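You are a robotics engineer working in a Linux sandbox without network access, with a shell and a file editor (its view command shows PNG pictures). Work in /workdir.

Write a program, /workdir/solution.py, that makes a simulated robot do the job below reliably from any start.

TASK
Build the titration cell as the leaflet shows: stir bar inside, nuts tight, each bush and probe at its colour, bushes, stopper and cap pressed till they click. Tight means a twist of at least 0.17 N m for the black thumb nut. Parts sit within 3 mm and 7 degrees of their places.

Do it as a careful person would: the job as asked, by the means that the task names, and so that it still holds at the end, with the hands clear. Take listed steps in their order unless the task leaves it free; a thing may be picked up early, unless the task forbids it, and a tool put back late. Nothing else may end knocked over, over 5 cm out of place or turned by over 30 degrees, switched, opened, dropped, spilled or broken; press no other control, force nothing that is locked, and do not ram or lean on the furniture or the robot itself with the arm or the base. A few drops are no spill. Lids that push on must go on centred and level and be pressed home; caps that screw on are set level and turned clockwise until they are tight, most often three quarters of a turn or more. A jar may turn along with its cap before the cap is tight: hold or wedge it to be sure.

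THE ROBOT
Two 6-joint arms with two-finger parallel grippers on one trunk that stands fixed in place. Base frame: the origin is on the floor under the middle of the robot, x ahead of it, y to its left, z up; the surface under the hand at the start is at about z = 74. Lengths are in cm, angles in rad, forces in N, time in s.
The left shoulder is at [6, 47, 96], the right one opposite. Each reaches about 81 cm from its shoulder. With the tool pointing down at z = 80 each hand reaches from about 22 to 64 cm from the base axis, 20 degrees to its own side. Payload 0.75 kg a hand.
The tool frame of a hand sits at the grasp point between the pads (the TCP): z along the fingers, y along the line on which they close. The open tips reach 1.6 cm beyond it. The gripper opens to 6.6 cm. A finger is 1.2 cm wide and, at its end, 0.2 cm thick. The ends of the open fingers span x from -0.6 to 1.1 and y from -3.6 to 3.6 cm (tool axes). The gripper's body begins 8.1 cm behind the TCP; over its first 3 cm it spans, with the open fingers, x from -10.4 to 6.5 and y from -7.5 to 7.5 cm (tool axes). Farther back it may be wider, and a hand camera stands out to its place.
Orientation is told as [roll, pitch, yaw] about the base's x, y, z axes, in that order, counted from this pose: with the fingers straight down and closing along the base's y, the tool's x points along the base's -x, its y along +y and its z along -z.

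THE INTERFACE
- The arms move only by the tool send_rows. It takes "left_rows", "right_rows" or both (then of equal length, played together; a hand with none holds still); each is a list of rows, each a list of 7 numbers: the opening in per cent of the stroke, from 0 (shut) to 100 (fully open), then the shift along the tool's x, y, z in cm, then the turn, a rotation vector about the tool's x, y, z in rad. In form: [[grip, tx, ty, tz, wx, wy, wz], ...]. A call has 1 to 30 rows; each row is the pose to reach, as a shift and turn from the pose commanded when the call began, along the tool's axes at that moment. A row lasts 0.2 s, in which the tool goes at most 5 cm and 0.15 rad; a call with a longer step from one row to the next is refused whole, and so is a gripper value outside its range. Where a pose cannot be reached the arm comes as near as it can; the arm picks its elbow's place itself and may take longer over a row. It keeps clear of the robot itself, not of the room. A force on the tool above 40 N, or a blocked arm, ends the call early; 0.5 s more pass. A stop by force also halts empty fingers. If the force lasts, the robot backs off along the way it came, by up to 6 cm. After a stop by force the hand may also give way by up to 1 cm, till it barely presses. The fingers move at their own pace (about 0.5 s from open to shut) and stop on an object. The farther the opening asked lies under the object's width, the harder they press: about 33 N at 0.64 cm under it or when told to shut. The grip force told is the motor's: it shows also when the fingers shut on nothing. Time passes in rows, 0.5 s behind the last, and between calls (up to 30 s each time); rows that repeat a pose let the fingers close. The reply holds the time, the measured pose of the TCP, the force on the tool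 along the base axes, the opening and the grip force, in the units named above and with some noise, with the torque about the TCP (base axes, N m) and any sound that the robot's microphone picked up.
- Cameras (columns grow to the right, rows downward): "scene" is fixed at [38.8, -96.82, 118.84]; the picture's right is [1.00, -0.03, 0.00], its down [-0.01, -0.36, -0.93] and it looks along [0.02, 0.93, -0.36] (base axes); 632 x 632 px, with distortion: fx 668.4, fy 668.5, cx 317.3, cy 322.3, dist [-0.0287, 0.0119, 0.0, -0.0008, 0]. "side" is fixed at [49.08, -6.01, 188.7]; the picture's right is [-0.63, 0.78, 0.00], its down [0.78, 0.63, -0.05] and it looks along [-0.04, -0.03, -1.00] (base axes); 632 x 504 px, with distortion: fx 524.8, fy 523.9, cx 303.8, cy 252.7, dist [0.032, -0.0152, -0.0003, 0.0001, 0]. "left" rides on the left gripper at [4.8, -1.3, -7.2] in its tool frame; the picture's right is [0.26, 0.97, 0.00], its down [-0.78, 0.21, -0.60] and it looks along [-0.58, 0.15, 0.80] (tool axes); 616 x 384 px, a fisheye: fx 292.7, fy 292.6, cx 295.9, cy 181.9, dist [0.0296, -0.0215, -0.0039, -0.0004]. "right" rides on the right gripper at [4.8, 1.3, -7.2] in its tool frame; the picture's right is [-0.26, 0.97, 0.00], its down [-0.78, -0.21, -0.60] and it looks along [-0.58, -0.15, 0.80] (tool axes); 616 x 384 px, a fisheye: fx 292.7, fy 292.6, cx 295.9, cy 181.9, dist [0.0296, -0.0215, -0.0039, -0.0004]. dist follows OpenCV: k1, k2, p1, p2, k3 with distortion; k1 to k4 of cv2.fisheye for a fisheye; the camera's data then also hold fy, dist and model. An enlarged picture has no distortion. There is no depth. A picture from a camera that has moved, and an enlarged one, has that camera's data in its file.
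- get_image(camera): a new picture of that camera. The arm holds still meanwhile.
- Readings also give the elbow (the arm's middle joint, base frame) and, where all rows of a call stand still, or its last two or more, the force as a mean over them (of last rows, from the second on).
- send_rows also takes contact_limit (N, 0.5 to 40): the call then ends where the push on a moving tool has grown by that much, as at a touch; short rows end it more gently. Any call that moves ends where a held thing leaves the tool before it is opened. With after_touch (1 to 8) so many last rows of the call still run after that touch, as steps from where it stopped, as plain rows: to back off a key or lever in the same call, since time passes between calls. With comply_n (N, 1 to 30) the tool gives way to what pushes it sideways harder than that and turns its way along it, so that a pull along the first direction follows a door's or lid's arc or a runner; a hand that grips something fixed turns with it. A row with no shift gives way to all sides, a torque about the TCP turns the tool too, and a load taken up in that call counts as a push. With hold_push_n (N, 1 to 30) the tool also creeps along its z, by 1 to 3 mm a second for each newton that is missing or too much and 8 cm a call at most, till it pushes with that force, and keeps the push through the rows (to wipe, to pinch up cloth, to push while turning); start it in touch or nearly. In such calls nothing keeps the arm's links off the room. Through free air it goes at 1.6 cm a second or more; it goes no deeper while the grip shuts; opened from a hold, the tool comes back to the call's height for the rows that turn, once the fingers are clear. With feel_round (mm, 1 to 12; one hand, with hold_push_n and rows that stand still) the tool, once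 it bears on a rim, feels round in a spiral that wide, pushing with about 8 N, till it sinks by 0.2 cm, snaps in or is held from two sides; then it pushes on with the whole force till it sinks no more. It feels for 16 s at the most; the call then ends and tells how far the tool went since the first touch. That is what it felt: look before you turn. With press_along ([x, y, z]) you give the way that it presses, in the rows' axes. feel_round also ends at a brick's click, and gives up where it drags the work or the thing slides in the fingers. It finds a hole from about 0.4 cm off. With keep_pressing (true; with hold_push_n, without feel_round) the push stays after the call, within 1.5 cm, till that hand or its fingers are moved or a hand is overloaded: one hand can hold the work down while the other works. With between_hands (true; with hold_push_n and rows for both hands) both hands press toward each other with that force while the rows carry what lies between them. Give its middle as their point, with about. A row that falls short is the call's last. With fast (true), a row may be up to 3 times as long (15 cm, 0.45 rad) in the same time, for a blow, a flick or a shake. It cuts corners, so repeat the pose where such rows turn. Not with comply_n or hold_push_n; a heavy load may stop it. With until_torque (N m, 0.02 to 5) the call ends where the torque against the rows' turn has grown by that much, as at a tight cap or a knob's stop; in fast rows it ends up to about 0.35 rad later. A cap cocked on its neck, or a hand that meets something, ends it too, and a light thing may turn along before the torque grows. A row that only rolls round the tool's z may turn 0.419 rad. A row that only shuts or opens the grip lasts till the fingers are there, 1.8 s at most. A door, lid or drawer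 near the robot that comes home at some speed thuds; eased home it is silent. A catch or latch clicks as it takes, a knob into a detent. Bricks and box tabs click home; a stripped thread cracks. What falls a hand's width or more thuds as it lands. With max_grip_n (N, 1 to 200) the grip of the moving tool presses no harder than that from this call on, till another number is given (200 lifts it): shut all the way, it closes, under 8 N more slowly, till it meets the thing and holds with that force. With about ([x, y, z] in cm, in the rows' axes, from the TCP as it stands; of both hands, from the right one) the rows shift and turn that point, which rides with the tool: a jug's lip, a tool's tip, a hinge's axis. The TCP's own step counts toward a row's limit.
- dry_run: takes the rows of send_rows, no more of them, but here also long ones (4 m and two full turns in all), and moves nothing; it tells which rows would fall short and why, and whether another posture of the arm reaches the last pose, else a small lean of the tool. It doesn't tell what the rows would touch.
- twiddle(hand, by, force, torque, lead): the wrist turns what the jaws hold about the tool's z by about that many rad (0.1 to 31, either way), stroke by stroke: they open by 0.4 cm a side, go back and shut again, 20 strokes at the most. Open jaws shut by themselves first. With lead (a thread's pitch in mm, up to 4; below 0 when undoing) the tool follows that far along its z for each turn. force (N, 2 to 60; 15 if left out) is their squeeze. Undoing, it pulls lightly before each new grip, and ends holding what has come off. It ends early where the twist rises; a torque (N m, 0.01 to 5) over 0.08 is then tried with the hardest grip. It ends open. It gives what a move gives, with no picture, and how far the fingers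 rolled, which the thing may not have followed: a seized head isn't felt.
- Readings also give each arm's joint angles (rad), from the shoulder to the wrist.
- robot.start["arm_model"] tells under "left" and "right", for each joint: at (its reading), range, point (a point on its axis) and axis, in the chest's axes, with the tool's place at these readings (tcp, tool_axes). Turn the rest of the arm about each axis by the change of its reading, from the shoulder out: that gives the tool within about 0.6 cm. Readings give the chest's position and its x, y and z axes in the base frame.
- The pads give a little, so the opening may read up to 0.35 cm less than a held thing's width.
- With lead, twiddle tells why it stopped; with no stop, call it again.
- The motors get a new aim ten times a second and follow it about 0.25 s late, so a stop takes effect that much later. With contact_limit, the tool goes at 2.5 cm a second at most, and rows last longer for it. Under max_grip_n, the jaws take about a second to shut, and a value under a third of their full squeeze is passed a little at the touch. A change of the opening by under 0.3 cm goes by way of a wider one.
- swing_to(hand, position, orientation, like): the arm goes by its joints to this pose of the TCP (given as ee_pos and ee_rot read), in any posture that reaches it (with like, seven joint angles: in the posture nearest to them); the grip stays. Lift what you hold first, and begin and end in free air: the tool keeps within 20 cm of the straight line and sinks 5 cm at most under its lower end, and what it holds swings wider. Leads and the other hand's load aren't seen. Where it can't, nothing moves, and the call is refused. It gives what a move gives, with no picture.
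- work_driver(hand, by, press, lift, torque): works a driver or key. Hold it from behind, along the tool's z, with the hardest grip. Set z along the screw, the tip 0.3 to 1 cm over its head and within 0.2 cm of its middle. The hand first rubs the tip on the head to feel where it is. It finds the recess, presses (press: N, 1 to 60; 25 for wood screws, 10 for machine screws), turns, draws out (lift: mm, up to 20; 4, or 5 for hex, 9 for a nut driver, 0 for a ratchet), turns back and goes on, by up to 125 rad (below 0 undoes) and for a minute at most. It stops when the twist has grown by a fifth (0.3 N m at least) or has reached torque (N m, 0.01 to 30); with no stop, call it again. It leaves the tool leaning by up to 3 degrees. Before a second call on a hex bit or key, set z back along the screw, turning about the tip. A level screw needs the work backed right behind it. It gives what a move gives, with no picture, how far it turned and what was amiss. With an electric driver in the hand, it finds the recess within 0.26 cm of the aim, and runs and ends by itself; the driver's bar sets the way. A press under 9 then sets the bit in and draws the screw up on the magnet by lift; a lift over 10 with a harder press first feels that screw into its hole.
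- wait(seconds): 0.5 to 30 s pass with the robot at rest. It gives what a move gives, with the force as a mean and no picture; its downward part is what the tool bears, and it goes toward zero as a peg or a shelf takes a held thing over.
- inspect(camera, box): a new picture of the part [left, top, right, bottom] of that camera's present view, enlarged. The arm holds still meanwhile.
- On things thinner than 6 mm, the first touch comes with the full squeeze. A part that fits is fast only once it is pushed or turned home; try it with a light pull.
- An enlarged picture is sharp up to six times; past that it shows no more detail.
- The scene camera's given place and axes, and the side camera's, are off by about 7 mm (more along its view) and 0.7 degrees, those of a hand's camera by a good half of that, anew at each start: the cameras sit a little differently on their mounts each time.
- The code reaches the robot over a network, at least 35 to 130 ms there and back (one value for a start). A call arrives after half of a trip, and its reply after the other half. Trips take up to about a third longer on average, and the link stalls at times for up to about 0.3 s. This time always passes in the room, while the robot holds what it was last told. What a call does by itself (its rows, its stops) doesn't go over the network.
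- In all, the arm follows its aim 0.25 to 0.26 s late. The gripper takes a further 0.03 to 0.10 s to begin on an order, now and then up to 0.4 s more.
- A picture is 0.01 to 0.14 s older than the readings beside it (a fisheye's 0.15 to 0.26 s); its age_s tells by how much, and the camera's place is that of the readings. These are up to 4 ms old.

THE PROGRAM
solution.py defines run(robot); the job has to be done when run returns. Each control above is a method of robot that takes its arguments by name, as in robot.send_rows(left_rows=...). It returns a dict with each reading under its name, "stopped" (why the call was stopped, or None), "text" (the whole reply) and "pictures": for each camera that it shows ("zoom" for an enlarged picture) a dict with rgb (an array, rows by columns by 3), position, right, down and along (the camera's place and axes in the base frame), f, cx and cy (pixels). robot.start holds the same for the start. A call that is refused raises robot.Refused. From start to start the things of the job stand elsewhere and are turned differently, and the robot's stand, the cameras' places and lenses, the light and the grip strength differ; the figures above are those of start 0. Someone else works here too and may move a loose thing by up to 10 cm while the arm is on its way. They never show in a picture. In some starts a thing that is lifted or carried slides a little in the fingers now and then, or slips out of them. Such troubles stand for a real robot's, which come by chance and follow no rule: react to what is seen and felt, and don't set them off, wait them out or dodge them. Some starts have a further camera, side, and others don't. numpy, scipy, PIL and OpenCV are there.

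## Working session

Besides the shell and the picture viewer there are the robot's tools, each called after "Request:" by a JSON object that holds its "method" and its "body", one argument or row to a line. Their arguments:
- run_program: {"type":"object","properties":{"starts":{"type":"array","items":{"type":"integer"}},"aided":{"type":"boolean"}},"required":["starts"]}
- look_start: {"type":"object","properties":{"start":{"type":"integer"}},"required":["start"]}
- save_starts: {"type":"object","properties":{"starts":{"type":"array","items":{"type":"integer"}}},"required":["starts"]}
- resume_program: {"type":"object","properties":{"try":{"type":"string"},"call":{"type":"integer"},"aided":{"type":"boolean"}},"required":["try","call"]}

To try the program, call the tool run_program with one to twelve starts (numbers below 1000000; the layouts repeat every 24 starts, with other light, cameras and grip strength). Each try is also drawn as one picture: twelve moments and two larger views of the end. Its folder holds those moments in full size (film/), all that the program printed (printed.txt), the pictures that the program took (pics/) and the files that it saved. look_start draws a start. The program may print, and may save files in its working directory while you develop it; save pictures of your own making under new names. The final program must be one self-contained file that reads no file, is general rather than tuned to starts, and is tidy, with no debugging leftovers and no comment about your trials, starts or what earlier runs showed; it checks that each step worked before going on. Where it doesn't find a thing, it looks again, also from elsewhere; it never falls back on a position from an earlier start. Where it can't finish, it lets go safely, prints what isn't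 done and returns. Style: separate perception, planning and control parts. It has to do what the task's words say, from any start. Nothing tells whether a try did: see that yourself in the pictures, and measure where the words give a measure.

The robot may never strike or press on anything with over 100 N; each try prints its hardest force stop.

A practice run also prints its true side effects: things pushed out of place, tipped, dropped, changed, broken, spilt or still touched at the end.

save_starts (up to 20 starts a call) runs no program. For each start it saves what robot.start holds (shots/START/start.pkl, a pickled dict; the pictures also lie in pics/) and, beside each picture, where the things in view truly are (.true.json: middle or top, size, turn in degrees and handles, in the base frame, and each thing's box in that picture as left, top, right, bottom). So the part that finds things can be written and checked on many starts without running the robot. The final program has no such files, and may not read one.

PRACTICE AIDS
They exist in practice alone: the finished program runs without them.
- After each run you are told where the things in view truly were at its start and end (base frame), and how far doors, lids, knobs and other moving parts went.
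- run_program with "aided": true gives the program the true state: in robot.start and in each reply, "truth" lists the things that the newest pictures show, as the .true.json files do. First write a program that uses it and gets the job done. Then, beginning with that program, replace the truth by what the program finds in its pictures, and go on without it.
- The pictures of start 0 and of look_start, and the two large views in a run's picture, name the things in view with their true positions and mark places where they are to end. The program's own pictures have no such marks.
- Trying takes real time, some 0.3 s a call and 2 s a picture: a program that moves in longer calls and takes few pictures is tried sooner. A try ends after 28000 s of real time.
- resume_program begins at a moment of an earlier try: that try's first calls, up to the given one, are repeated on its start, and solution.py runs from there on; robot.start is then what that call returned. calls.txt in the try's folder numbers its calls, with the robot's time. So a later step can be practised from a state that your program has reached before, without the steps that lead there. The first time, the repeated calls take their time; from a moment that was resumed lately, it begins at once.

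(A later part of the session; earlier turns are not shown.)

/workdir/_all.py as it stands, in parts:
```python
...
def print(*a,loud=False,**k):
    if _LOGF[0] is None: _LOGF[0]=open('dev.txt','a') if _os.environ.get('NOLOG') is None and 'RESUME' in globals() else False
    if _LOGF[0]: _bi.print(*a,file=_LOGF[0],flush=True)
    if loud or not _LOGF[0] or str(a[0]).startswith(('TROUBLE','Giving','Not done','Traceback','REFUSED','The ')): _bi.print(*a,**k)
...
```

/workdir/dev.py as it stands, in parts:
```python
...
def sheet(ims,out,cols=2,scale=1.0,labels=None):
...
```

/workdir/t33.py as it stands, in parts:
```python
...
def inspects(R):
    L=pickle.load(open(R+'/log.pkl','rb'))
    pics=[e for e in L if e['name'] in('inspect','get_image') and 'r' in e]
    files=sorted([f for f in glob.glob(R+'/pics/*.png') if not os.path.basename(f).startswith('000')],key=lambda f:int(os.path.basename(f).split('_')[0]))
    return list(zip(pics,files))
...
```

```bash
cd /workdir; cat src/d_vision.py; cat t33.py; cat dev.py
```

```text
# ======================================================================================
# Perception: pictures, and fitting shapes to their edges
# ======================================================================================

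FISHEYE_RIM = 1.05
FAINTEST_STEP, CLEAR_STEP = 3.0, 16.0
# For each colour: the middle and half width of its hues in degrees, and its least saturation.
HUE_RANGES = {"red": (-1, 11, 0.42), "orange": (24, 13, 0.3), "yellow": (51, 13, 0.4),
              "green": (135, 25, 0.25), "blue": (222, 14, 0.42), "purple": (293, 25, 0.18)}


def lens_forward(model, dist, rays):
    """Rays in a camera's axes to distorted coordinates at unit focal length."""
    if model == "fisheye":
        across = np.hypot(rays[..., 0], rays[..., 1]) + 1e-12
        angle = np.minimum(np.arctan2(across, rays[..., 2]), 1.35)
        bent = angle * np.polyval([*dist[::-1], 1.0], angle ** 2)
        return rays[..., :2] * (bent / across)[..., None]
    xy = rays[..., :2] / np.maximum(rays[..., 2:], 1e-3)
    if dist is None:
        return xy
    k1, k2, p1, p2, k3 = dist
    x, y = xy[..., 0], xy[..., 1]
    r2 = np.minimum(x * x + y * y, 2.0)
    gain = 1 + r2 * (k1 + r2 * (k2 + r2 * k3))
    return np.stack([x * gain + 2 * p1 * x * y + p2 * (r2 + 2 * x * x),
                     y * gain + p1 * (r2 + 2 * y * y) + 2 * p2 * x * y], -1)


class View:
    """A picture with its lens. told is the camera's pose by the robot, pose the best known.

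    rig lists the bodies that ride with the camera, in its frame, and others the other arm's.
    """

    def __init__(self, picture):
        axes = np.array([picture[k] for k in ("right", "down", "along")], float).T
        self.told = Pose(picture["position"], Rotation.from_matrix(axes).as_matrix())
        self.pose = self.told
        self.focal = np.array([picture["f"], picture.get("fy", picture["f"])], float)
        self.centre = np.array([picture["cx"], picture["cy"]], float)
        self.model = picture.get("model")
        self.dist = None if picture.get("dist") is None else np.array(picture["dist"], float)
        self.rgb = np.asarray(picture["rgb"], np.uint8)
        self.size = np.array(self.rgb.shape[1::-1])
        self.blurs, self.rig, self.others = {}, [], []

    def at(self, pose):
        view = copy.copy(self)
        view.pose = pose
        return view

    def blurred(self, sigma):
        if sigma not in self.blurs:
            self.blurs[sigma] = cv2.GaussianBlur(self.rgb, (0, 0), sigma)
        return self.blurs[sigma]

    @cached_property
    def masks(self):
        """For each colour, the pixels that have it."""
        value, low = self.rgb.max(-1), self.rgb.min(-1)
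        plain = (low > 50) & (value < 245) & (low > 0.78 * value)
        grey = np.median(self.rgb[plain], axis=0) if plain.any() else np.full(3, 128.0)
        balanced = (self.blurred(0.6) / grey).astype(np.float32)
        hue, saturation, value = cv2.split(cv2.cvtColor(balanced, cv2.COLOR_RGB2HSV))
        masks = {colour: (np.abs((hue - middle + 180) % 360 - 180) < half)
                 & (saturation > least) & (value > 0.2)
                 for colour, (middle, half, least) in HUE_RANGES.items()}
        coarse = np.clip(np.where(value < 0.6, 1.0, value)[::4, ::4] * 100, 0, 255)
        around = cv2.resize(cv2.medianBlur(coarse.astype(np.uint8), 31), tuple(self.size)) / 100
        masks["black"] = (value < 0.72 * around) & (saturation < 0.3)
        masks["white"] = (value > 1.1 * around) & (saturation < 0.15)
        return masks

    def project(self, points):
        rays = (np.asarray(points) - self.pose.p) @ self.pose.R
        return lens_forward(self.model, self.dist, rays) * self.focal + self.centre

    def rays(self, pixels):
        """Directions, in base axes, along which these pixels look."""
        bent = (np.asarray(pixels, float) - self.centre) / self.focal
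        ideal = bent.copy()
        for _ in range(12):
            if self.model == "fisheye":
                angle = np.linalg.norm(ideal, axis=-1, keepdims=True) + 1e-12
                rays = np.concatenate([ideal * np.sin(angle) / angle, np.cos(angle)], -1)
            else:
                rays = np.concatenate([ideal, np.ones_like(ideal[..., :1])], -1)
            ideal = ideal + bent - lens_forward(self.model, self.dist, rays)
        return unit(rays) @ self.pose.R.T

    def on_level(self, pixels, z):
        rays = self.rays(pixels)
        return self.pose.p + rays * (z - self.pose.p[2]) / np.minimum(rays[..., 2:], -1e-3)

    def contains(self, pixels, margin=3.0):
        inside = ((pixels > margin) & (pixels < self.size - 1 - margin)).all(-1)
        if self.model == "fisheye":
            inside &= np.linalg.norm((pixels - self.centre) / self.focal, axis=-1) < FISHEYE_RIM
        return inside

    def shows(self, points, covers):
        """Which of the points are in the picture and behind none of the covers."""
        shown = self.contains(self.project(points))
        for cover in [*(b.at(self.pose @ b.pose) for b in self.rig), *self.others, *covers]:
            if shown.any():
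                shown[shown] = ~cover.hides(self.pose.p, points[shown], cover.shape.halo)
        return shown

    def scale(self, points):
        """Pixels per cm at these points."""
        return self.focal[0] / np.linalg.norm(np.asarray(points) - self.pose.p, axis=-1)

    def slopes(self, points):
        """Pixels, and how they change as the points move: n x 2 and n x 2 x 3."""
        pixels = self.project(points)
        moved = self.project(points[:, None] + 1e-4 * np.eye(3))
        return pixels, (moved - pixels[:, None]).transpose(0, 2, 1) / 1e-4

    def sample(self, pixels, sigma=0.6):
        flat = np.asarray(pixels, np.float32).reshape(-1, pixels.shape[-2], 2)
        colours = cv2.remap(self.blurred(sigma), flat, None, cv2.INTER_LINEAR,
                            borderMode=cv2.BORDER_REPLICATE)
        return colours.reshape(*pixels.shape[:-1], 3).astype(np.float32)


class Edges:
    """The edges that a body should show in a view, and where the picture has them."""

    def __init__(self, view, body, covers, most=500):
        self.view, self.body = view, body
        point, tangent, first, second, look, crease = body.shape.edges.transpose(1, 0, 2)
        toward = unit(body.pose.inverse()(view.pose.p) - point)
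        facing = (first * toward).sum(1), (second * toward).sum(1)
        is_outline = (facing[0] > 0) != (facing[1] > 0)
        is_crease = (facing[0] > 0.08) & (facing[1] > 0.08)
        contrast = np.where(is_outline[:, None], look, crease * is_crease[:, None])
        outward = np.where(is_outline[:, None], first + second, second - first)
        keep = np.flatnonzero(np.abs(contrast).sum(1) > 0)
        keep = keep[~body.hides(view.pose.p, body.pose(point[keep]), -0.03)]
        keep = keep[view.shows(body.pose(point[keep]), [c for c in covers if c.name != body.name])]
        keep = keep[::len(keep) // most + 1]
        self.index, self.local, self.contrast = keep, point[keep], contrast[keep]
        self.pixels, slopes = view.slopes(body.pose(self.local))
        along = unit(np.einsum("nij,nj->ni", slopes, tangent[keep] @ body.pose.R.T))
        across = along[:, ::-1] * [1, -1]
        side = np.einsum("ni,nij,nj->n", across, slopes, outward[keep] @ body.pose.R.T)
        self.along, self.across = along, across * np.sign(side)[:, None]
        self.found = self.pixels.copy()
        self.weight, self.offset = np.zeros((2, len(keep)))

    def __len__(self):
        return len(self.local)

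    def steps(self, colour_steps):
        """How strongly colour steps (outside to inside) agree with the expected contrast."""
        contrast = self.contrast.reshape(len(self), *[1] * (colour_steps.ndim - 2), 3)
        either = np.linalg.norm(colour_steps, axis=-1) * 0.5
        return np.where(contrast[..., 0] == EITHER[0], either, (colour_steps * contrast).sum(-1))

    def search(self, reach):
        """Looks for each edge up to reach pixels to either side of where it should be."""
        if not len(self):
            return self
        pitch = 0.5 if reach < 6 else 1.0
        half = int(reach / pitch) + 3
        offsets = np.arange(-half, half + 1) * pitch
        line = self.pixels[:, None] + self.across[:, None] * offsets[:, None]
        sigma = 0.6 if reach < 6 else 1.0
        colours = sum(self.view.sample(line + s * self.along[:, None], sigma)
                      for s in (-1.2, 0.0, 1.2)) / 3
        span = round(1 / pitch)
        strength = self.steps(colours[:, :-2 * span] - colours[:, 2 * span:])
        offsets = offsets[span:-span]
        inner = strength[:, 1:-1]
        peak = (inner >= strength[:, :-2]) & (inner > strength[:, 2:]) & (inner > FAINTEST_STEP)
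        merit = peak * np.sqrt(np.clip(inner, 0, 90)) * np.exp(-(offsets[1:-1] / reach) ** 2)
        rows, best = np.arange(len(self)), merit.argmax(1)
        a, b, c = (strength[rows, best + k] for k in range(3))
        fraction = np.clip(0.5 * (a - c) / np.minimum(a - 2 * b + c, -1e-6), -0.5, 0.5)
        self.offset = offsets[best + 1] + fraction * pitch
        self.found = self.pixels + self.across * self.offset[:, None]
        self.weight = (merit[rows, best] > 0) * np.clip(b / CLEAR_STEP, 0.0, 1.0)
        return self

    def hits(self):
        """Which of the edges the picture shows just where they should be."""
        tolerance = 0.9 + 0.035 * self.view.scale(self.body.middle)
        self.search(tolerance + 1.0)
        return (self.weight > 0) & (np.abs(self.offset) < tolerance)

    def score(self, pixels, sigma):
        """How well the edges match at other pixels (n x trials x 2), for each trial."""
        def step(direction):
            reach = direction[:, None] * 1.3 * sigma
            return self.steps(self.view.sample(pixels - reach, sigma)
                              - self.view.sample(pixels + reach, sigma))

        across, along = step(self.across), np.abs(step(self.along))
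        match = (across - along * (across > 0)) / (np.abs(across) + along + 0.3 * CLEAR_STEP)
        return (match * self.view.contains(pixels)).sum(0)


class Unknown:
    """The pose of a view or body, to be estimated under a Gaussian prior along the base axes."""

    def __init__(self, holder, deviations, prior=None):
        self.holder, self.prior = holder, prior or holder.pose
        self.root = np.diag(1 / np.array(deviations, float))
        self.covariance = np.diag(deviations) ** 2

    @property
    def pose(self):
        return self.holder.pose


def spread(shift, turn):
    return [*np.broadcast_to(shift, 3), *np.broadcast_to(turn, 3)]


def fit(views, bodies, covers, unknowns, reach, ties=()):
    """Moves the unknowns till the bodies' edges lie on those in the pictures.

    covers are the things that may hide them; reach is the first search range in cm.
    A tie (a, b, expected, deviations) holds unknown b near a pose expected in the frame of a.
    """
    count = 6 * len(unknowns)
    for stage in (1.0, 0.5, 0.2, 0.0, 0.0):
        found = []
        for view, body in itertools.product(views, bodies):
            edges = Edges(view, body, covers)
            if len(edges):
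                scale = np.median(view.scale(body.pose(edges.local)))
                pixels = float(np.clip(stage * reach * scale, 2.0 + 0.02 * scale, 40.0))
                found.append((edges.search(pixels), pixels, 0.7 + 0.008 * scale))
        for _ in range(3):
            normal, pull = np.zeros((count, count)), np.zeros(count)

            def add(rows, misses):
                normal[:] += rows.T @ rows
                pull[:] += rows.T @ misses

            for k, unknown in enumerate(unknowns):
                rows = np.zeros((6, count))
                rows[:, 6 * k:6 * k + 6] = unknown.root
                add(rows, unknown.root @ unknown.pose.twist_to(unknown.prior))
            for tie in ties:
                add(*tie_rows(tie, unknowns))
            for edges, pixels, noise in found:
                add(*edge_rows(edges, unknowns, max(0.5 * noise, 0.2 * pixels), noise))
            step = np.linalg.solve(normal, pull)
            for k, unknown in enumerate(unknowns):
                unknown.holder.pose = unknown.pose.nudged(step[6 * k:6 * k + 6])
    covariance = np.linalg.inv(normal)
    for k, unknown in enumerate(unknowns):
        unknown.covariance = covariance[6 * k:6 * k + 6, 6 * k:6 * k + 6]


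def edge_rows(edges, unknowns, softness, noise):
    points = edges.body.pose(edges.local)
    pixels, slopes = edges.view.slopes(points)
    miss = ((edges.found - pixels) * edges.across).sum(1)
    gradient = np.einsum("ni,nij->nj", edges.across, slopes)
    rows = np.zeros((len(edges), 6 * len(unknowns)))
    for k, unknown in enumerate(unknowns):
        sign = (unknown.holder is edges.body) - (unknown.holder is edges.view)
        if sign:
            rows[:, 6 * k:6 * k + 6] = sign * np.c_[gradient,
                                                    np.cross(points - unknown.pose.p, gradient)]
    root = np.sqrt(edges.weight / (1 + (miss / softness) ** 2)) / max(noise, 2 * softness)
    return rows * root[:, None], miss * root


def tie_rows(tie, unknowns):
    a, b, expected, deviations = tie
    root = np.diag(1 / np.array(deviations, float))
    rows = np.zeros((6, 6 * len(unknowns)))
    i, j = 6 * unknowns.index(a), 6 * unknowns.index(b)
    rows[:, i:i + 6], rows[:, j:j + 6] = -root @ lever(b.pose.p - a.pose.p), root
    return rows, root @ b.pose.twist_to(a.pose @ expected)


def support(views, bodies, covers, least=12):
    """The share of the expected edges that the pictures show; 0 if too few are in view."""
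    hits = np.concatenate([Edges(view, body, covers).hits()
                           for view, body in itertools.product(views, bodies)])
    return float(hits.mean()) if len(hits) >= least else 0.0


def in_sight(view, bodies, covers, least=40):
    """Whether a view should show enough of some bodies' edges to be located by them."""
    return sum(len(Edges(view, body, covers)) for body in bodies) >= least


def best_move(views, bodies, covers, twists, about, grain):
    """Of many small moves of the bodies, the one after which their edges match best.

    The twists turn about a point and lie about grain cm apart at the bodies.
    Returns that twist and the mean score of the edges.
    """
    turns = Rotation.from_rotvec(twists[:, 3:]).as_matrix()
    total, count = np.zeros(len(twists)), 0
    for view, body in itertools.product(views, bodies):
        edges = Edges(view, body, covers, 120)
        if len(edges):
            sigma = float(np.clip(round(grain * view.scale(body.middle) / 1.5), 1, 6))
            moved = np.einsum("tij,nj->nti", turns, body.pose(edges.local) - about)
            total += edges.score(view.project(moved + about + twists[:, :3]), sigma)
            count += len(edges)
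    merit = total * (1 - 0.1 * (twists ** 2).sum(1) / ((twists ** 2).sum(1).max() + 1e-9))
    best = int(np.argmax(merit))
    return twists[best], total[best] / max(count, 40)


def sweep(views, body, covers, ways, size, about):
    """Moves a body by up to size along each of three twists, to where its edges match best."""
    twists = grid(*[span(size, size / 5)] * 3) @ ways
    twist, _ = best_move(views, [body], covers, twists, about, size / 5)
    body.pose = body.pose.turned(rot_exp(twist[3:]), about).shifted(twist[:3])


def aim_camera(view, bodies, covers, angle):
    """Turns a view's pose, by up to an angle, to where the bodies' edges match best."""
    distance = np.linalg.norm(bodies[0].middle - view.pose.p)
    for size in (angle, angle / 4):
        turns = grid(span(size, size / 8), span(size, size / 8), span(size, size / 4)) @ view.pose.R.T
        twist, _ = best_move([view], bodies, covers, np.c_[0 * turns, turns], view.pose.p,
                             distance * size / 8)
        view.pose = view.pose.nudged(-twist)
from dev import *
def inspects(R):
    L=pickle.load(open(R+'/log.pkl','rb'))
    pics=[e for e in L if e['name'] in('inspect','get_image') and 'r' in e]
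    files=sorted([f for f in glob.glob(R+'/pics/*.png') if not os.path.basename(f).startswith('000')],key=lambda f:int(os.path.basename(f).split('_')[0]))
    return list(zip(pics,files))
if __name__=='__main__':
    R='runs/024_start9';I=[(e,f) for e,f in inspects(R) if 'gauge' in e['where'] and 'deliver' in e['where'] and 640<e['n']<800]
    print([(e['n'],os.path.basename(f)) for e,f in I])
    ims=[np.array(Image.open(f))[::-1,::-1] for e,f in I[1::2]]
    sheet([cv2.resize(i[60:440,170:400],None,fx=1.7,fy=1.7,interpolation=cv2.INTER_CUBIC) for i in ims[1:]],'v/a.png',4)
import glob,json,pickle,sys,os
from PIL import Image
ns={}
_src=''.join(open(f).read()+'\n\n' for f in sorted(glob.glob('/workdir/src/*.py')))
open(f'/workdir/_all{os.getpid()}.tmp','w').write(_src+open('/workdir/hook.py').read());os.replace(f'/workdir/_all{os.getpid()}.tmp','/workdir/_all.py')
from _all import *
import _all
np.set_printoptions(precision=2,suppress=True,linewidth=220)
def pic(f):
    p=json.load(open(f.replace('.png','.json')));p['rgb']=np.array(Image.open(f).convert('RGB'));return p
def lv(f): return View(pic(f))
def draw(view,bodies,covers=(),k=2,slack=0.02,flip=False):
    im=cv2.resize(view.rgb.astype(np.uint8),None,fx=k,fy=k,interpolation=cv2.INTER_CUBIC)
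    for b in bodies:
        e=Edges(view,b,covers)
        if not len(e): continue
        for p,w in zip(e.pixels,e.hits()):
            c=(0,255,0) if w else (255,0,255)
            q=(p+0.5)*k-0.5
            cv2.circle(im,(int(round(q[0]*16)),int(round(q[1]*16))),14,c,-1,cv2.LINE_AA,4)
    return im[::-1,::-1].copy() if flip else im
def sheet(ims,out,cols=2,scale=1.0,labels=None):
    W=max(i.shape[1] for i in ims);H=max(i.shape[0] for i in ims);rows=(len(ims)+cols-1)//cols
    M=np.zeros((H*rows,W*cols,3),np.uint8)
    for k,im in enumerate(ims):
        M[k//cols*H:k//cols*H+im.shape[0],k%cols*W:k%cols*W+im.shape[1]]=im
        if labels: cv2.putText(M,str(labels[k]),(k%cols*W+5,k//cols*H+int(18/scale)),0,0.55/scale,(255,255,0),max(1,int(1.5/scale)))
    if scale!=1: M=cv2.resize(M,None,fx=scale,fy=scale,interpolation=cv2.INTER_AREA)
    Image.fromarray(M).save(out)
```

```bash
cd /workdir; cat src/a_geometry.py; cat src/c_linkage.py; cat lg.py; cat t32.py
```

```text
import copy
import heapq
import itertools
from dataclasses import dataclass, field
from functools import cached_property, lru_cache

import cv2
import numpy as np
from scipy.spatial import ConvexHull
from scipy.spatial.transform import Rotation

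# ======================================================================================
# Geometry (cm, rad)
# ======================================================================================

UP = np.array([0.0, 0.0, 1.0])
ORIGIN = np.zeros(3)


def unit(v):
    v = np.asarray(v, float)
    return v / (np.linalg.norm(v, axis=-1, keepdims=True) + 1e-12)


def wrap(angle):
    return (angle + np.pi) % (2 * np.pi) - np.pi


def plane_turn(angle, i, j):
    """The rotation, or a stack of them, that takes axis i toward axis j."""
    R = np.zeros((*np.shape(angle), 3, 3))
    R[..., 3 - i - j, 3 - i - j] = 1.0
    R[..., i, i] = R[..., j, j] = np.cos(angle)
    R[..., j, i] = np.sin(angle)
    R[..., i, j] = -R[..., j, i]
    return R


def rot_z(angle):
    return plane_turn(angle, 0, 1)


def rot_y(angle):
    return plane_turn(angle, 2, 0)


def rot_exp(w):
    return Rotation.from_rotvec(np.array(w, float)).as_matrix()


def rot_log(R):
    return Rotation.from_matrix(R).as_rotvec()


def rot_between(a, b):
    """The least rotation that takes direction a to direction b."""
    axis = np.cross(a, b)
    return rot_exp(unit(axis) * np.arctan2(np.linalg.norm(axis), np.dot(a, b)))


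def bearing(v):
    return np.arctan2(v[1], v[0])


def flat_distance(a, b):
    return float(np.hypot(a[0] - b[0], a[1] - b[1]))


def grid(*axes):
    return np.array(list(itertools.product(*axes)), float)


def span(half, step):
    """Evenly spaced values from -half to half, with 0 among them."""
    count = int(np.ceil(half / step - 1e-9))
    return np.linspace(-half, half, 2 * count + 1)


def lever(arm):
    """Takes a twist about one point to the same twist about a point that lies arm from it."""
    matrix = np.eye(6)
    matrix[:3, 3:] = np.cross(np.eye(3), arm).T
    return matrix


class Pose:
    """A rigid transform: rotation R, then shift p."""

    def __init__(self, p=ORIGIN, R=np.eye(3)):
        self.p, self.R = np.array(p, float), np.array(R, float)

    def __matmul__(self, other):
        R = self.R @ other.R
        return Pose(self.R @ other.p + self.p, 1.5 * R - 0.5 * R @ R.T @ R)  # kept orthonormal

    def __call__(self, points):
        return np.asarray(points, float) @ self.R.T + self.p

    def inverse(self):
        return Pose(-self.R.T @ self.p, self.R.T)

    def shifted(self, shift):
        return Pose(self.p + shift, self.R)

    def raised(self, height):
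        return self.shifted(UP * height)

    def turned(self, R, about):
        return Pose(about + R @ (self.p - about), R @ self.R)

    def nudged(self, twist):
        """Shifted and turned about its own origin, both along the outer axes."""
        return Pose(self.p + twist[:3], rot_exp(twist[3:]) @ self.R)

    def spun(self, angle):
        """Turned about its own z axis."""
        return Pose(self.p, self.R @ rot_z(angle))

    def toward(self, other, share):
        return self.nudged(share * self.twist_to(other))

    def twist_to(self, other):
        return np.r_[other.p - self.p, rot_log(other.R @ self.R.T)]

    @property
    def axis(self):
        return self.R[:, 2]

    @property
    def tilt(self):
        return float(np.arccos(np.clip(self.R[2, 2], -1, 1)))

    @property
    def yaw(self):
        return bearing(self.R[:, 0])


class Solid:
    """A convex body, kept as its corners and its bounding planes."""

    def __init__(self, corners):
        hull = ConvexHull(np.asarray(corners, float))
        self.corners, self.faces = hull.points[hull.vertices], hull.points[hull.simplices]
        self.planes = np.unique(hull.equations.round(6), axis=0)
        self.middle = (self.corners.min(0) + self.corners.max(0)) / 2
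        self.radius = np.linalg.norm(self.corners - self.middle, axis=1).max()

    def distance(self, points):
        """Signed distance; it errs on the short side near corners."""
        return (points @ self.planes[:, :3].T + self.planes[:, 3]).max(-1)

    def surface(self, spacing):
        """Its corners, and points all over its faces about spacing apart."""
        points = [self.corners]
        for face in self.faces:
            count = int(2 * np.ptp(face, axis=0).max() / spacing) + 1
            shares = grid(range(count + 1), range(count + 1))
            shares = shares[shares.sum(1) <= count] / count
            points.append(face[0] + shares @ (face[1:] - face[0]))
        points = np.vstack(points)
        _, first = np.unique((points / spacing).round(), axis=0, return_index=True)
        return points[np.union1d(first, np.arange(len(self.corners)))]

    def hides(self, eye, points, grow):
        """Which of the points lie behind the solid, grown by a margin, as seen from eye."""
        rays = points - eye
        slope = rays @ self.planes[:, :3].T
        slope[np.abs(slope) < 1e-9] = 1e-9
        t = -(self.planes[:, :3] @ eye + self.planes[:, 3] - grow) / slope
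        enter = np.where(slope < 0, t, 0.0).max(1)
        leave = np.where(slope > 0, t, 1.0).min(1)
        return enter < np.minimum(leave, 1 - 0.03 / np.linalg.norm(rays, axis=1))


def circle(radius, count, at=(0.0, 0.0), phase=0.0):
    a = phase + np.arange(count) * 2 * np.pi / count
    return np.c_[np.cos(a), np.sin(a)] * radius + at


def rectangle(half_x, half_y, at=(0.0, 0.0), rounding=0.0):
    signs = np.array([[1, 1], [-1, 1], [-1, -1], [1, -1]])
    centres = signs * [half_x - rounding, half_y - rounding] + at
    if not rounding:
        return centres
    return outline(np.vstack([circle(rounding, 12, c) for c in centres]))


def outline(points):
    return points[ConvexHull(points).vertices]


def at_height(points, z):
    return np.c_[points, np.full(len(points), z)]


def slab(polygon, z0, z1):
    return Solid(np.vstack([at_height(polygon, z0), at_height(polygon, z1)]))


class Shape:
    """What a thing looks like (edge samples) and the room it takes (convex solids).

    An edge sample holds its point, its tangent, the normals of the two faces that meet in
    it, and two contrasts as RGB weights: the thing against its background, for when the
    edge is an outline, and the first face against the second, for when both are seen.
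    Solids hide what lies behind them or within their halo; glass only takes room.
    """

    def __init__(self, spacing=0.1, solids=(), halo=0.05):
        self.spacing, self.halo = spacing, halo
        self.edges = np.zeros((0, 6, 3))
        self.solids, self.glass = list(solids), []

    @cached_property
    def hull(self):
        return Solid(np.vstack([solid.corners for solid in self.solids + self.glass]))

    @cached_property
    def skin(self):
        return np.vstack([solid.surface(0.6) for solid in self.solids + self.glass])

    def add_edges(self, points, tangent, first, second, look, crease=ORIGIN):
        columns = np.broadcast_arrays(points, tangent, unit(first), unit(second), look, crease)
        self.edges = np.concatenate([self.edges, np.stack(columns, 1)])
        return self

    def line(self, a, b, first, second, look, crease=ORIGIN):
        a, b = np.array(a, float), np.array(b, float)
        count = max(1, round(np.linalg.norm(b - a) / self.spacing))
        points = a + (b - a) * ((np.arange(count) + 0.5) / count)[:, None]
        return self.add_edges(points, unit(b - a), first, second, look, crease)

    def rim(self, radius, z, first, second, look, crease=ORIGIN, at=(0.0, 0.0)):
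        """A level circle between two faces whose normals are given as (radial, upward)."""
        count = int(np.clip(2 * np.pi * radius / self.spacing, 20, 120))
        radial = at_height(circle(1.0, count), 0.0)
        return self.add_edges(radial * radius + [*at, z], np.cross(UP, radial),
                              radial * first[0] + UP * first[1],
                              radial * second[0] + UP * second[1], look, crease)

    def paint(self, radius, z, contrast, at=(0.0, 0.0)):
        """A circle on a level face, with the contrast of its inside against its outside."""
        return self.rim(radius, z, (-0.01, 1), (0.01, 1), ORIGIN, contrast, at)

    def lathe(self, profile, look, at=(0.0, 0.0), top=ORIGIN, ends=(True, True), solid=True):
        """A convex body of revolution; profile lists (radius, z) from the bottom up."""
        profile = np.array(profile, float)
        steps = np.diff(profile, axis=0)
        normals = [(0, -1), *unit(steps[:, ::-1] * [1, -1]), (0, 1)]
        last = len(profile) - 1
        for k, (radius, z) in enumerate(profile):
            if (k > 0 or ends[0]) and (k < last or ends[1]):
                self.rim(radius, z, normals[k + 1], normals[k], look,
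                         top if k == last else ORIGIN, at)
        sides = 40
        spokes = at_height(circle(1.0, sides), 0.0)
        before, after = (at_height(circle(1.0, sides, phase=s * np.pi / sides), 0.0)
                         for s in (-1, 1))
        for (r0, z0), (r1, z1), (out, up) in zip(profile, profile[1:], normals[1:]):
            if z1 - z0 > 0.25:
                for spoke, a, b in zip(spokes, before, after):
                    self.line(spoke * r0 + [*at, z0], spoke * r1 + [*at, z1],
                              a * out + UP * up, b * out + UP * up, look)
        if solid:
            self.solids.append(Solid(np.vstack([at_height(circle(r, 16, at), z)
                                                for r, z in profile])))
        return self

    def loft(self, lower, upper, look, top=ORIGIN, rims=(None, None)):
        """A convex body between two level polygons (n x 3) that run anticlockwise."""
        normals = unit(np.cross(np.roll(lower, -1, 0) - lower, upper - lower))
        below, above = (look if rim is None else rim for rim in rims)
        for k, normal in enumerate(normals):
            following = (k + 1) % len(lower)
            self.line(upper[k], upper[following], UP, normal, above, top)
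            self.line(lower[k], lower[following], normal, -UP, below)
            self.line(lower[k], upper[k], normals[k - 1], normal, look)
        self.solids.append(Solid(np.vstack([lower, upper])))
        return self

    def prism(self, polygon, z0, z1, look, top=ORIGIN, rims=(None, None)):
        return self.loft(at_height(polygon, z0), at_height(polygon, z1), look, top, rims)

    def finished(self):
        """Drops the samples that have no contrast to look for."""
        self.edges = self.edges[np.abs(self.edges[:, 4:]).sum((1, 2)) > 0]
        return self


class Body:
    """A shape at a place."""

    def __init__(self, name, shape, pose=None):
        self.name, self.shape, self.pose = name, shape, pose

    def at(self, pose):
        return Body(self.name, self.shape, pose)

    @property
    def middle(self):
        return self.pose(self.shape.hull.middle)

    @property
    def top(self):
        return self.pose(self.shape.hull.corners)[:, 2].max()

    @property
    def bottom(self):
        return self.pose(self.shape.hull.corners)[:, 2].min()

    def gaps(self, points, most):
        """How far each point lies from the body, counted up to most."""
        gaps = np.full(len(points), float(most))
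        hull = self.shape.hull
        near = np.flatnonzero(((points - self.middle) ** 2).sum(1) < (hull.radius + most) ** 2)
        if len(near):
            local = (points[near] - self.pose.p) @ self.pose.R
            for solid in self.shape.solids + self.shape.glass:
                gaps[near] = np.minimum(gaps[near], solid.distance(local))
        return gaps

    def gap_to(self, other, most):
        """How far two bodies lie apart, counted up to most."""
        pairs = (self, other), (other, self)
        for a, b in pairs:
            if a.shape.hull.distance((b.middle - a.pose.p) @ a.pose.R) > b.shape.hull.radius + most:
                return most
        return min(a.gaps(b.pose(b.shape.skin), most).min() for a, b in pairs)

    def hides(self, eye, points, grow):
        hidden = np.zeros(len(points), bool)
        eye, points = (eye - self.pose.p) @ self.pose.R, (points - self.pose.p) @ self.pose.R
        rays = unit(points - eye)

        def in_line(solid):
            offset = solid.middle - eye
            return offset @ offset - (rays @ offset) ** 2 < (solid.radius + 2 * abs(grow)) ** 2

        if in_line(self.shape.hull).any():
            for solid in self.shape.solids:
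                near = in_line(solid) & ~hidden
                if near.any():
                    hidden[near] = solid.hides(eye, points[near], grow)
        return hidden
# ======================================================================================
# Kinematics of an arm
# ======================================================================================

UPPER_ARM = np.array([5.955, 0.0, 30.0])
LOWER_ARM, HAND_LENGTH, LONGEST_REACH = 30.0, 19.975, 59.9
JOINT_LOW = np.array([-3.05, -1.815, 0.035, -3.05, -1.83, -3.05])
JOINT_HIGH = np.array([3.05, 1.222, 3.107, 3.05, 2.2, 3.05])
ELBOW_STRAIGHT = np.arctan2(UPPER_ARM[0], UPPER_ARM[2])
HAND_DOWN = np.diag([-1.0, 1.0, -1.0])


def leaning(lean, heading=0.0):
    """Tool axes with the fingers leaning toward a heading and the camera behind them."""
    return rot_z(heading) @ rot_y(-lean) @ HAND_DOWN


class Linkage:
    """Waist, shoulder, elbow, forearm roll, wrist pitch and wrist roll."""

    TURNS = (rot_z, rot_y, rot_y, rot_z, rot_y, rot_z)
    AXES = (2, 1, 1, 2, 1, 2)
    LINKS = (ORIGIN, ORIGIN, UPPER_ARM, UP * LOWER_ARM, ORIGIN, ORIGIN)
    MASSES = ((1, UPPER_ARM / 2, 0.8), (2, UP * LOWER_ARM / 2, 0.6), (5, (-0.5, 0.0, 6.5), 0.9))

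    def __init__(self, shoulder):
        self.shoulder = shoulder

    def frames(self, q):
        frames = [Pose(self.shoulder)]
        for angle, link, turn in zip(q, self.LINKS, self.TURNS):
            frames.append(Pose(frames[-1](link), frames[-1].R @ turn(angle)))
        return frames[1:]

    def tool(self, q):
        return self.frames(q)[-1] @ Pose(UP * HAND_LENGTH)

    def jacobian(self, q, point):
        """How a point on the tool shifts and how the tool turns, for each joint."""
        frames = self.frames(q)
        axes = np.array([frame.R[:, k] for frame, k in zip(frames, self.AXES)])
        return np.vstack([np.cross(axes, point - [frame.p for frame in frames]).T, axes.T])

    def weight_torques(self, q):
        """The torque of the arm's own weight about each joint, in N m."""
        frames = self.frames(q)
        return sum(-0.0981 * mass * self.jacobian(q, frames[link](at))[2] * (np.arange(6) <= link)
                   for link, at, mass in self.MASSES)

    def solve(self, p, R, near=np.zeros(6)):
        """Joint angles for a tool pose or a stack of them; out of reach, the arm is straight."""
        wrist = p - R[..., 2] * HAND_LENGTH - self.shoulder
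        upper = np.linalg.norm(UPPER_ARM)
        bend = np.arccos(np.clip(((wrist ** 2).sum(-1) - upper ** 2 - LOWER_ARM ** 2)
                                 / (2 * upper * LOWER_ARM), -1, 1))
        waist = np.arctan2(wrist[..., 1], wrist[..., 0])
        dip = (np.arctan2(np.hypot(wrist[..., 0], wrist[..., 1]), wrist[..., 2])
               - np.arctan2(LOWER_ARM * np.sin(bend), upper + LOWER_ARM * np.cos(bend)))
        M = (rot_z(waist) @ rot_y(dip + bend)).swapaxes(-1, -2) @ R
        roll, spin = np.arctan2(M[..., 1, 2], M[..., 0, 2]), np.arctan2(M[..., 2, 1], -M[..., 2, 0])
        pitch = np.arccos(np.clip(M[..., 2, 2], -1, 1))
        arm = [waist, dip - ELBOW_STRAIGHT, bend + ELBOW_STRAIGHT]
        plain = np.stack([*arm, roll, pitch, spin], -1)
        flipped = np.stack([*arm, wrap(roll + np.pi), -pitch, wrap(spin + np.pi)], -1)
        nearer = np.abs(plain - near).sum(-1) <= np.abs(flipped - near).sum(-1)
        return np.where(nearer[..., None], plain, flipped)

    def within_reach(self, tool):
        """The tool pose, drawn toward the shoulder as far as it takes to reach it."""
        wrist = tool.p - tool.axis * HAND_LENGTH - self.shoulder
        return tool.shifted(-unit(wrist) * max(0.0, np.linalg.norm(wrist) - LONGEST_REACH))

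    def approach(self, start, goal, point, tolerance, ease):
        """Joint angles near start that bring the tool near goal, by weighted least squares.

        tolerance is the error allowed in the place of a point (tool axes) and in the tool's
        turn, along the base axes; ease is how far each joint may move for as much.
        """
        q, tolerance, ease = start, np.asarray(tolerance), np.broadcast_to(ease, 6)
        for _ in range(4):
            at = self.tool(q) @ Pose(point)
            rows = np.vstack([self.jacobian(q, at.p) / tolerance[:, None], np.diag(1 / ease)])
            misses = np.r_[at.twist_to(goal @ Pose(point)) / tolerance, (start - q) / ease]
            q = q + np.linalg.lstsq(rows, misses, rcond=None)[0]
            q = np.clip(q, JOINT_LOW, JOINT_HIGH)
        return q

    def bodies(self, q, width, side):
        """The fingers, the palm and the forearm."""
        tool = self.tool(q)
        return [Body(f"{side} fingers", finger_shape(round(width, 1)), tool),
                Body(f"{side} palm", PALM, tool), Body(f"{side} forearm", FOREARM, self.frames(q)[2])]
import sys,re
"""compact view of a dev log: python3 lg.py RUN [from-part]"""
for run in sys.argv[1:]:
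    out=[];print('##',run)
    for l in open(f'/workdir/runs/{run}/dev.txt'):
        l=l.strip().replace('np.float64','')
        if l.startswith(('enter','grip','settle')): continue
        m=re.match(r'(spot|gauge)#(\d+) .*?(\[[\d. ]*\]|[\d.]+)$',l)
        if m:
            v=min(map(float,m[3].strip('[]').split()));out.append(f'{m[1][0]}{m[2]}:{v:.2f}' if v<0.7 else '');continue
        m=re.match(r'HEARD (\d+) (.*?) (send_rows|swing_to|wait|inspect|get_image) \[.(\w+)',l)
        if m: out.append(f'{m[2]}@{m[1]}' if m[2]!='snap' else 'S');continue
        m=re.match(r'leg (.*?) \[(.*)\]',l)
        if m: out.append('| '+''.join(x[0] for x in m[1].split())+' '+'+'.join(a[0].upper()+b for a,b in re.findall(r"\('(\w+)', (\d+)",m[2])));continue
        m=re.match(r'at \[(.*)\] (\w+) (\S+)',l)
        if m:
            v=list(map(float,m[1].split()));out.append('' if m[2]=='True' and m[3]=='0' and abs(v[2])<0.1 else f'at z{v[2]:.2f} {m[2][0]}{m[3]}');continue
        m=re.match(r'\[(\d+)\] t=(\d+)',l)
        if m: out.append(f'[{m[1]}]');continue
        out.append(re.sub(r'\s+',' ',l)[:150])
    print(' '.join(x for x in out if x))
from dev import *
R='runs/'+sys.argv[1];a,b=int(sys.argv[3]),int(sys.argv[4])
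job=load(f'{R}/state_{int(sys.argv[2]):04d}.bin');P={p.name:p for p in job.world.parts};arms={x.side:x for x in job.arms}
L=pickle.load(open(R+'/log.pkl','rb'))
for e in L:
    if a<=e['n']<=b and 'r' in e:
        r=e['r']
        if e['name']=='inspect':
            t=r.get('truth');t=t.get('things',t) if isinstance(t,dict) else t
            print(e['n'],'truth',[(x['centre'],x['yaw']) for x in t or [] if 'nut' in x['name'] and x['centre'][2]>80]);continue
        if e['name']!='send_rows' or not set(e['where'])&{'run_down','tighten'} or 'travel' in e['where']: continue
        side=list(e['kw'])[0][:-5];arm=arms[side];arm.note(r);_,_,_,bp,bR=e['before'][side];arm.bias=Pose(bp,bR)
        t=arm.tool;nut=min([P['left thumb nut'],P['right thumb nut']],key=lambda n:np.linalg.norm(n.home.p-t.p))
        d=t(PAD)-nut.home.p;h=bearing(-t.R[:,0]);low=t(at_height(FINGER_TIP,FINGERTIP[2]))[:,2].min()-nut.home.p[2]
        what=[w for w in e['where'] if w in('shut','open_to','glide')][0]
        print(e['n'],what[:4],'hd %.2f lean %.0f'%(h,np.degrees(np.pi-t.tilt)),(rot_z(-h)@d)[:2],'low %.2f w %.2f'%(low,arm.width),'Tz %.2f Troll %.2f'%(arm.torque[2],-arm.torque@t.axis),'F',arm.force.round(0),'STOP' if r['stopped'] else '')
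```

```bash
cd /workdir; grep -n "probe\|cap" runs/024_start9/dev.txt | head -60; ls runs/024_start9 | head -30; ls runs/024_start9/pics | wc -l
```

```text
151:leg orange probe [('right', 42, np.float64(4.0))]
152:  spot#43 orange probe 0.91
154:  gauge#44 orange probe [0.73 0.88 0.86 0.89]
160:  gauge#45 orange probe [0.85 0.86 0.86 0.86]
162:[672] t=1307 cpu=72 orange probe
163:leg blue probe [('right', 42, np.float64(4.0))]
164:  spot#46 blue probe 0.94
166:  gauge#47 blue probe [0.91 0.84 0.79 0.85]
174:  gauge#48 blue probe [0.84 0.84 0.79 0.87]
176:[701] t=1354 cpu=76 blue probe
177:leg green probe [('right', 35, np.float64(3.7))]
178:  spot#49 green probe 0.98
180:  gauge#50 green probe [0.79 0.82 0.79 0.85]
190:  gauge#51 green probe [0.83 0.84 0.83 0.86]
192:[735] t=1414 cpu=81 green probe
193:leg yellow probe [('right', 35, np.float64(3.7))]
194:  spot#52 yellow probe 1.0
196:  gauge#53 yellow probe [0.62 0.79 0.78 0.81]
203:  gauge#54 yellow probe [0.98 0.82 0.8  0.83]
205:[766] t=1467 cpu=86 yellow probe
206:leg red probe [('right', 28, np.float64(3.6))]
207:  spot#55 red probe 0.94
209:  gauge#56 red probe [0.89 0.8  0.78 0.83]
216:  gauge#57 red probe [0.74 0.82 0.83 0.81]
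218:[794] t=1523 cpu=91 red probe
219:leg cap [('right', 42, np.float64(4.1))]
220:  spot#58 cap 1.0
227:  gauge#59 cap [1.   0.77 0.72 0.83]
240:  gauge#60 cap [0.97 0.79 0.76 0.83]
242:[829] t=1602 cpu=97 cap
calls.txt
dbg_001.jpg
dbg_002.jpg
dbg_003.jpg
dbg_004.jpg
dbg_005.jpg
dbg_006.jpg
dbg_007.jpg
dbg_008.jpg
dbg_009.jpg
dbg_010.jpg
dbg_011.jpg
dbg_012.jpg
dbg_013.jpg
dbg_014.jpg
dbg_015.jpg
dbg_016.jpg
dbg_017.jpg
dbg_018.jpg
dbg_019.jpg
dbg_020.jpg
dbg_021.jpg
dbg_022.jpg
dbg_023.jpg
dbg_024.jpg
dbg_025.jpg
dbg_026.jpg
dbg_027.jpg
dbg_028.jpg
dbg_029.jpg
260
```

```bash
cd /workdir; export OMP_NUM_THREADS=1; cat > t34.py <<'E'
from t33 import *
R='runs/024_start9';I=[(e,f) for e,f in inspects(R) if 'gauge' in e['where'] and 640<e['n']<800]
print([(e['n'],os.path.basename(f)) for e,f in I])
ims=[np.array(Image.open(f))[::-1,::-1] for e,f in I[1::4]]
print([i.shape for i in ims])
sheet([i for i in ims],'v/a.png',3)
E
python3 t34.py
```

```text
[(654, '715_zoom.png'), (655, '716_zoom.png'), (671, '732_zoom.png'), (672, '733_zoom.png'), (684, '746_zoom.png'), (685, '747_zoom.png'), (700, '762_zoom.png'), (701, '763_zoom.png'), (713, '775_zoom.png'), (714, '776_zoom.png'), (734, '797_zoom.png'), (735, '798_zoom.png'), (747, '810_zoom.png'), (748, '811_zoom.png'), (765, '828_zoom.png'), (766, '829_zoom.png'), (779, '842_zoom.png'), (780, '843_zoom.png'), (793, '857_zoom.png'), (794, '858_zoom.png')]
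[(616, 616, 3), (616, 616, 3), (616, 616, 3), (616, 616, 3), (616, 616, 3)]
```

View /workdir/v/a.png

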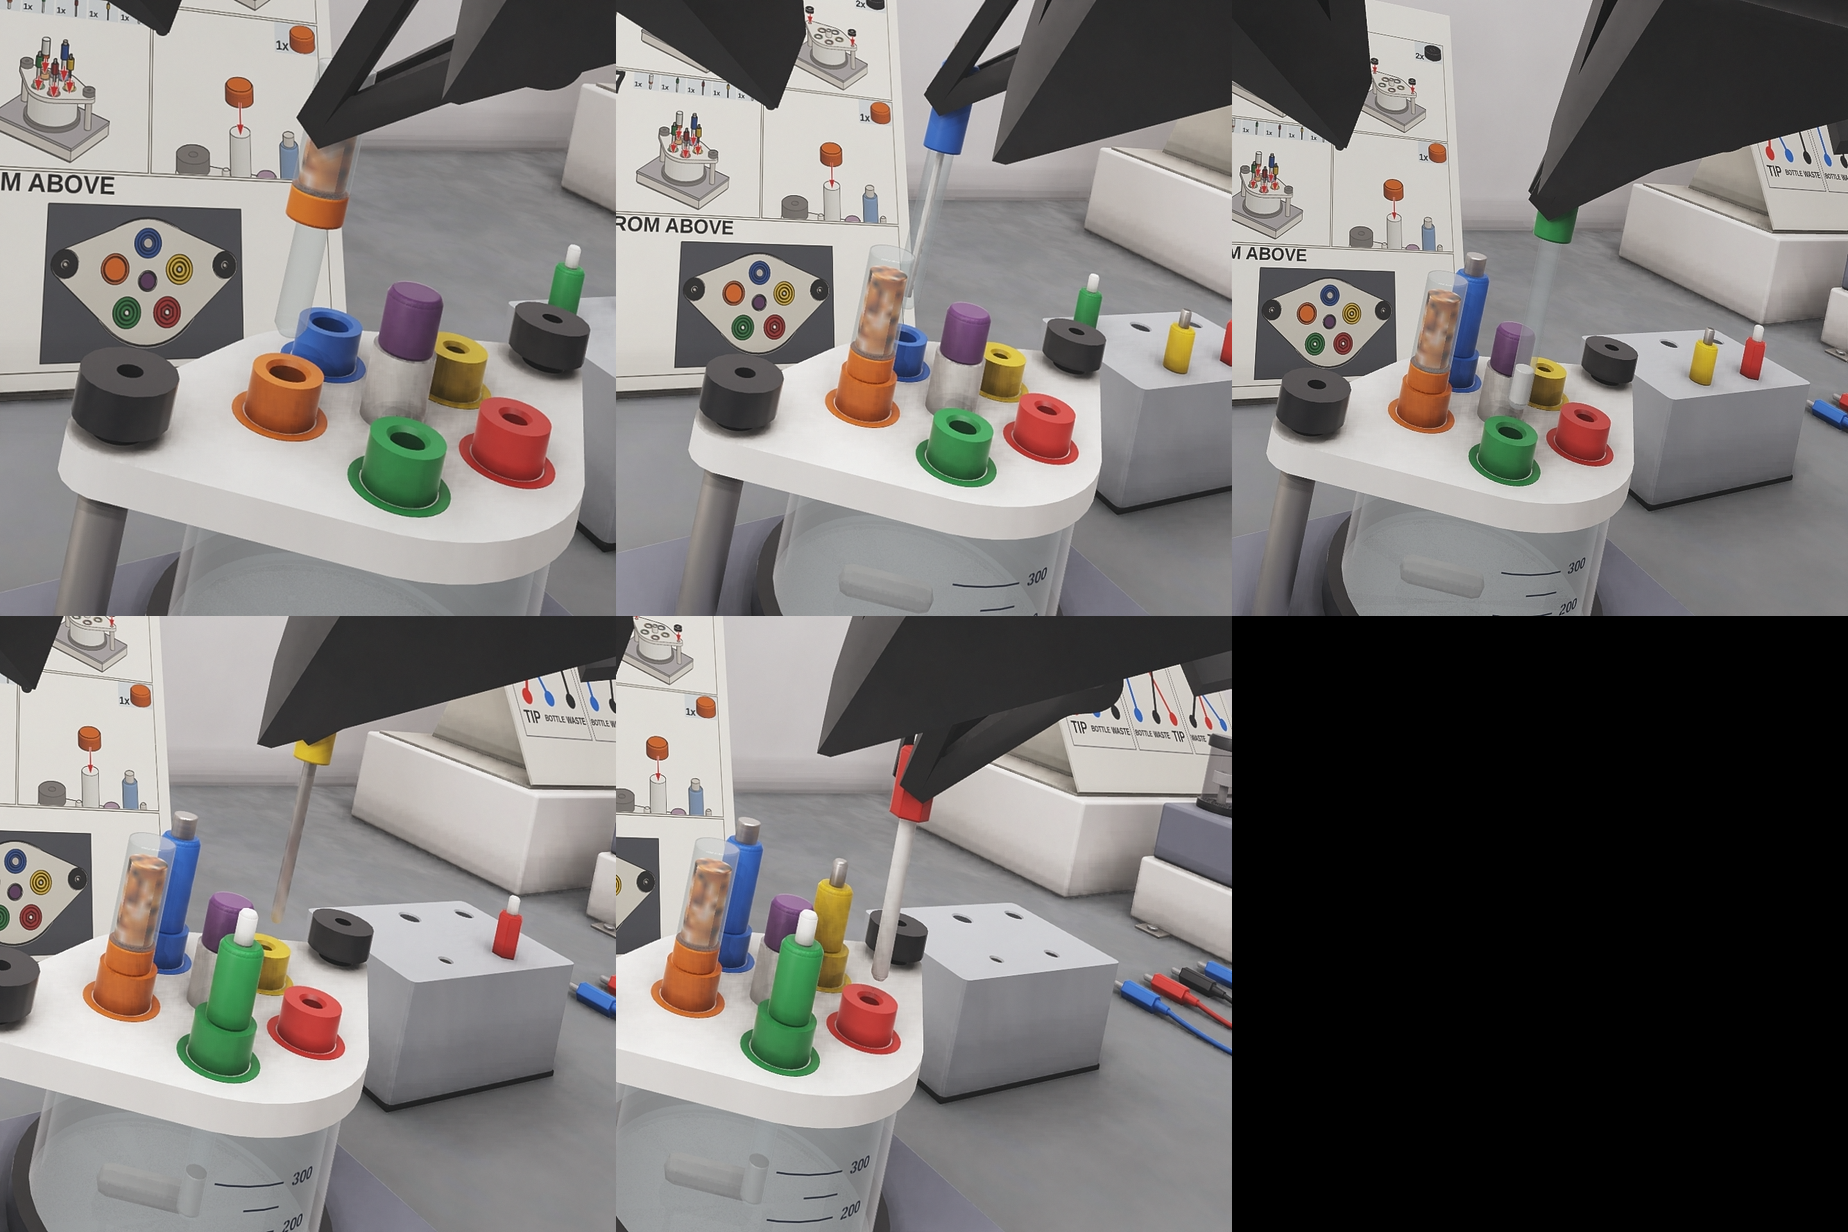

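```bash
cd /workdir; export OMP_NUM_THREADS=1; cat > t34.py <<'E'
from t33 import *
R='runs/024_start9';I=[(e,f) for e,f in inspects(R) if 'gauge' in e['where'] and 640<e['n']<800]
ims=[np.array(Image.open(f))[::-1,::-1] for e,f in I[1::4]]
boxes=[(255,150,385,400),(255,90,385,380),(255,190,385,470),(240,100,370,370),(225,130,355,420)]
out=[]
for i,(a,b,c,d) in zip(ims,boxes):
    im=cv2.resize(i[b:d,a:c],None,fx=3,fy=3,interpolation=cv2.INTER_CUBIC);out.append(im)
sheet(out,'v/a.png',5)
E
python3 t34.py
```

```text
(no output)
```

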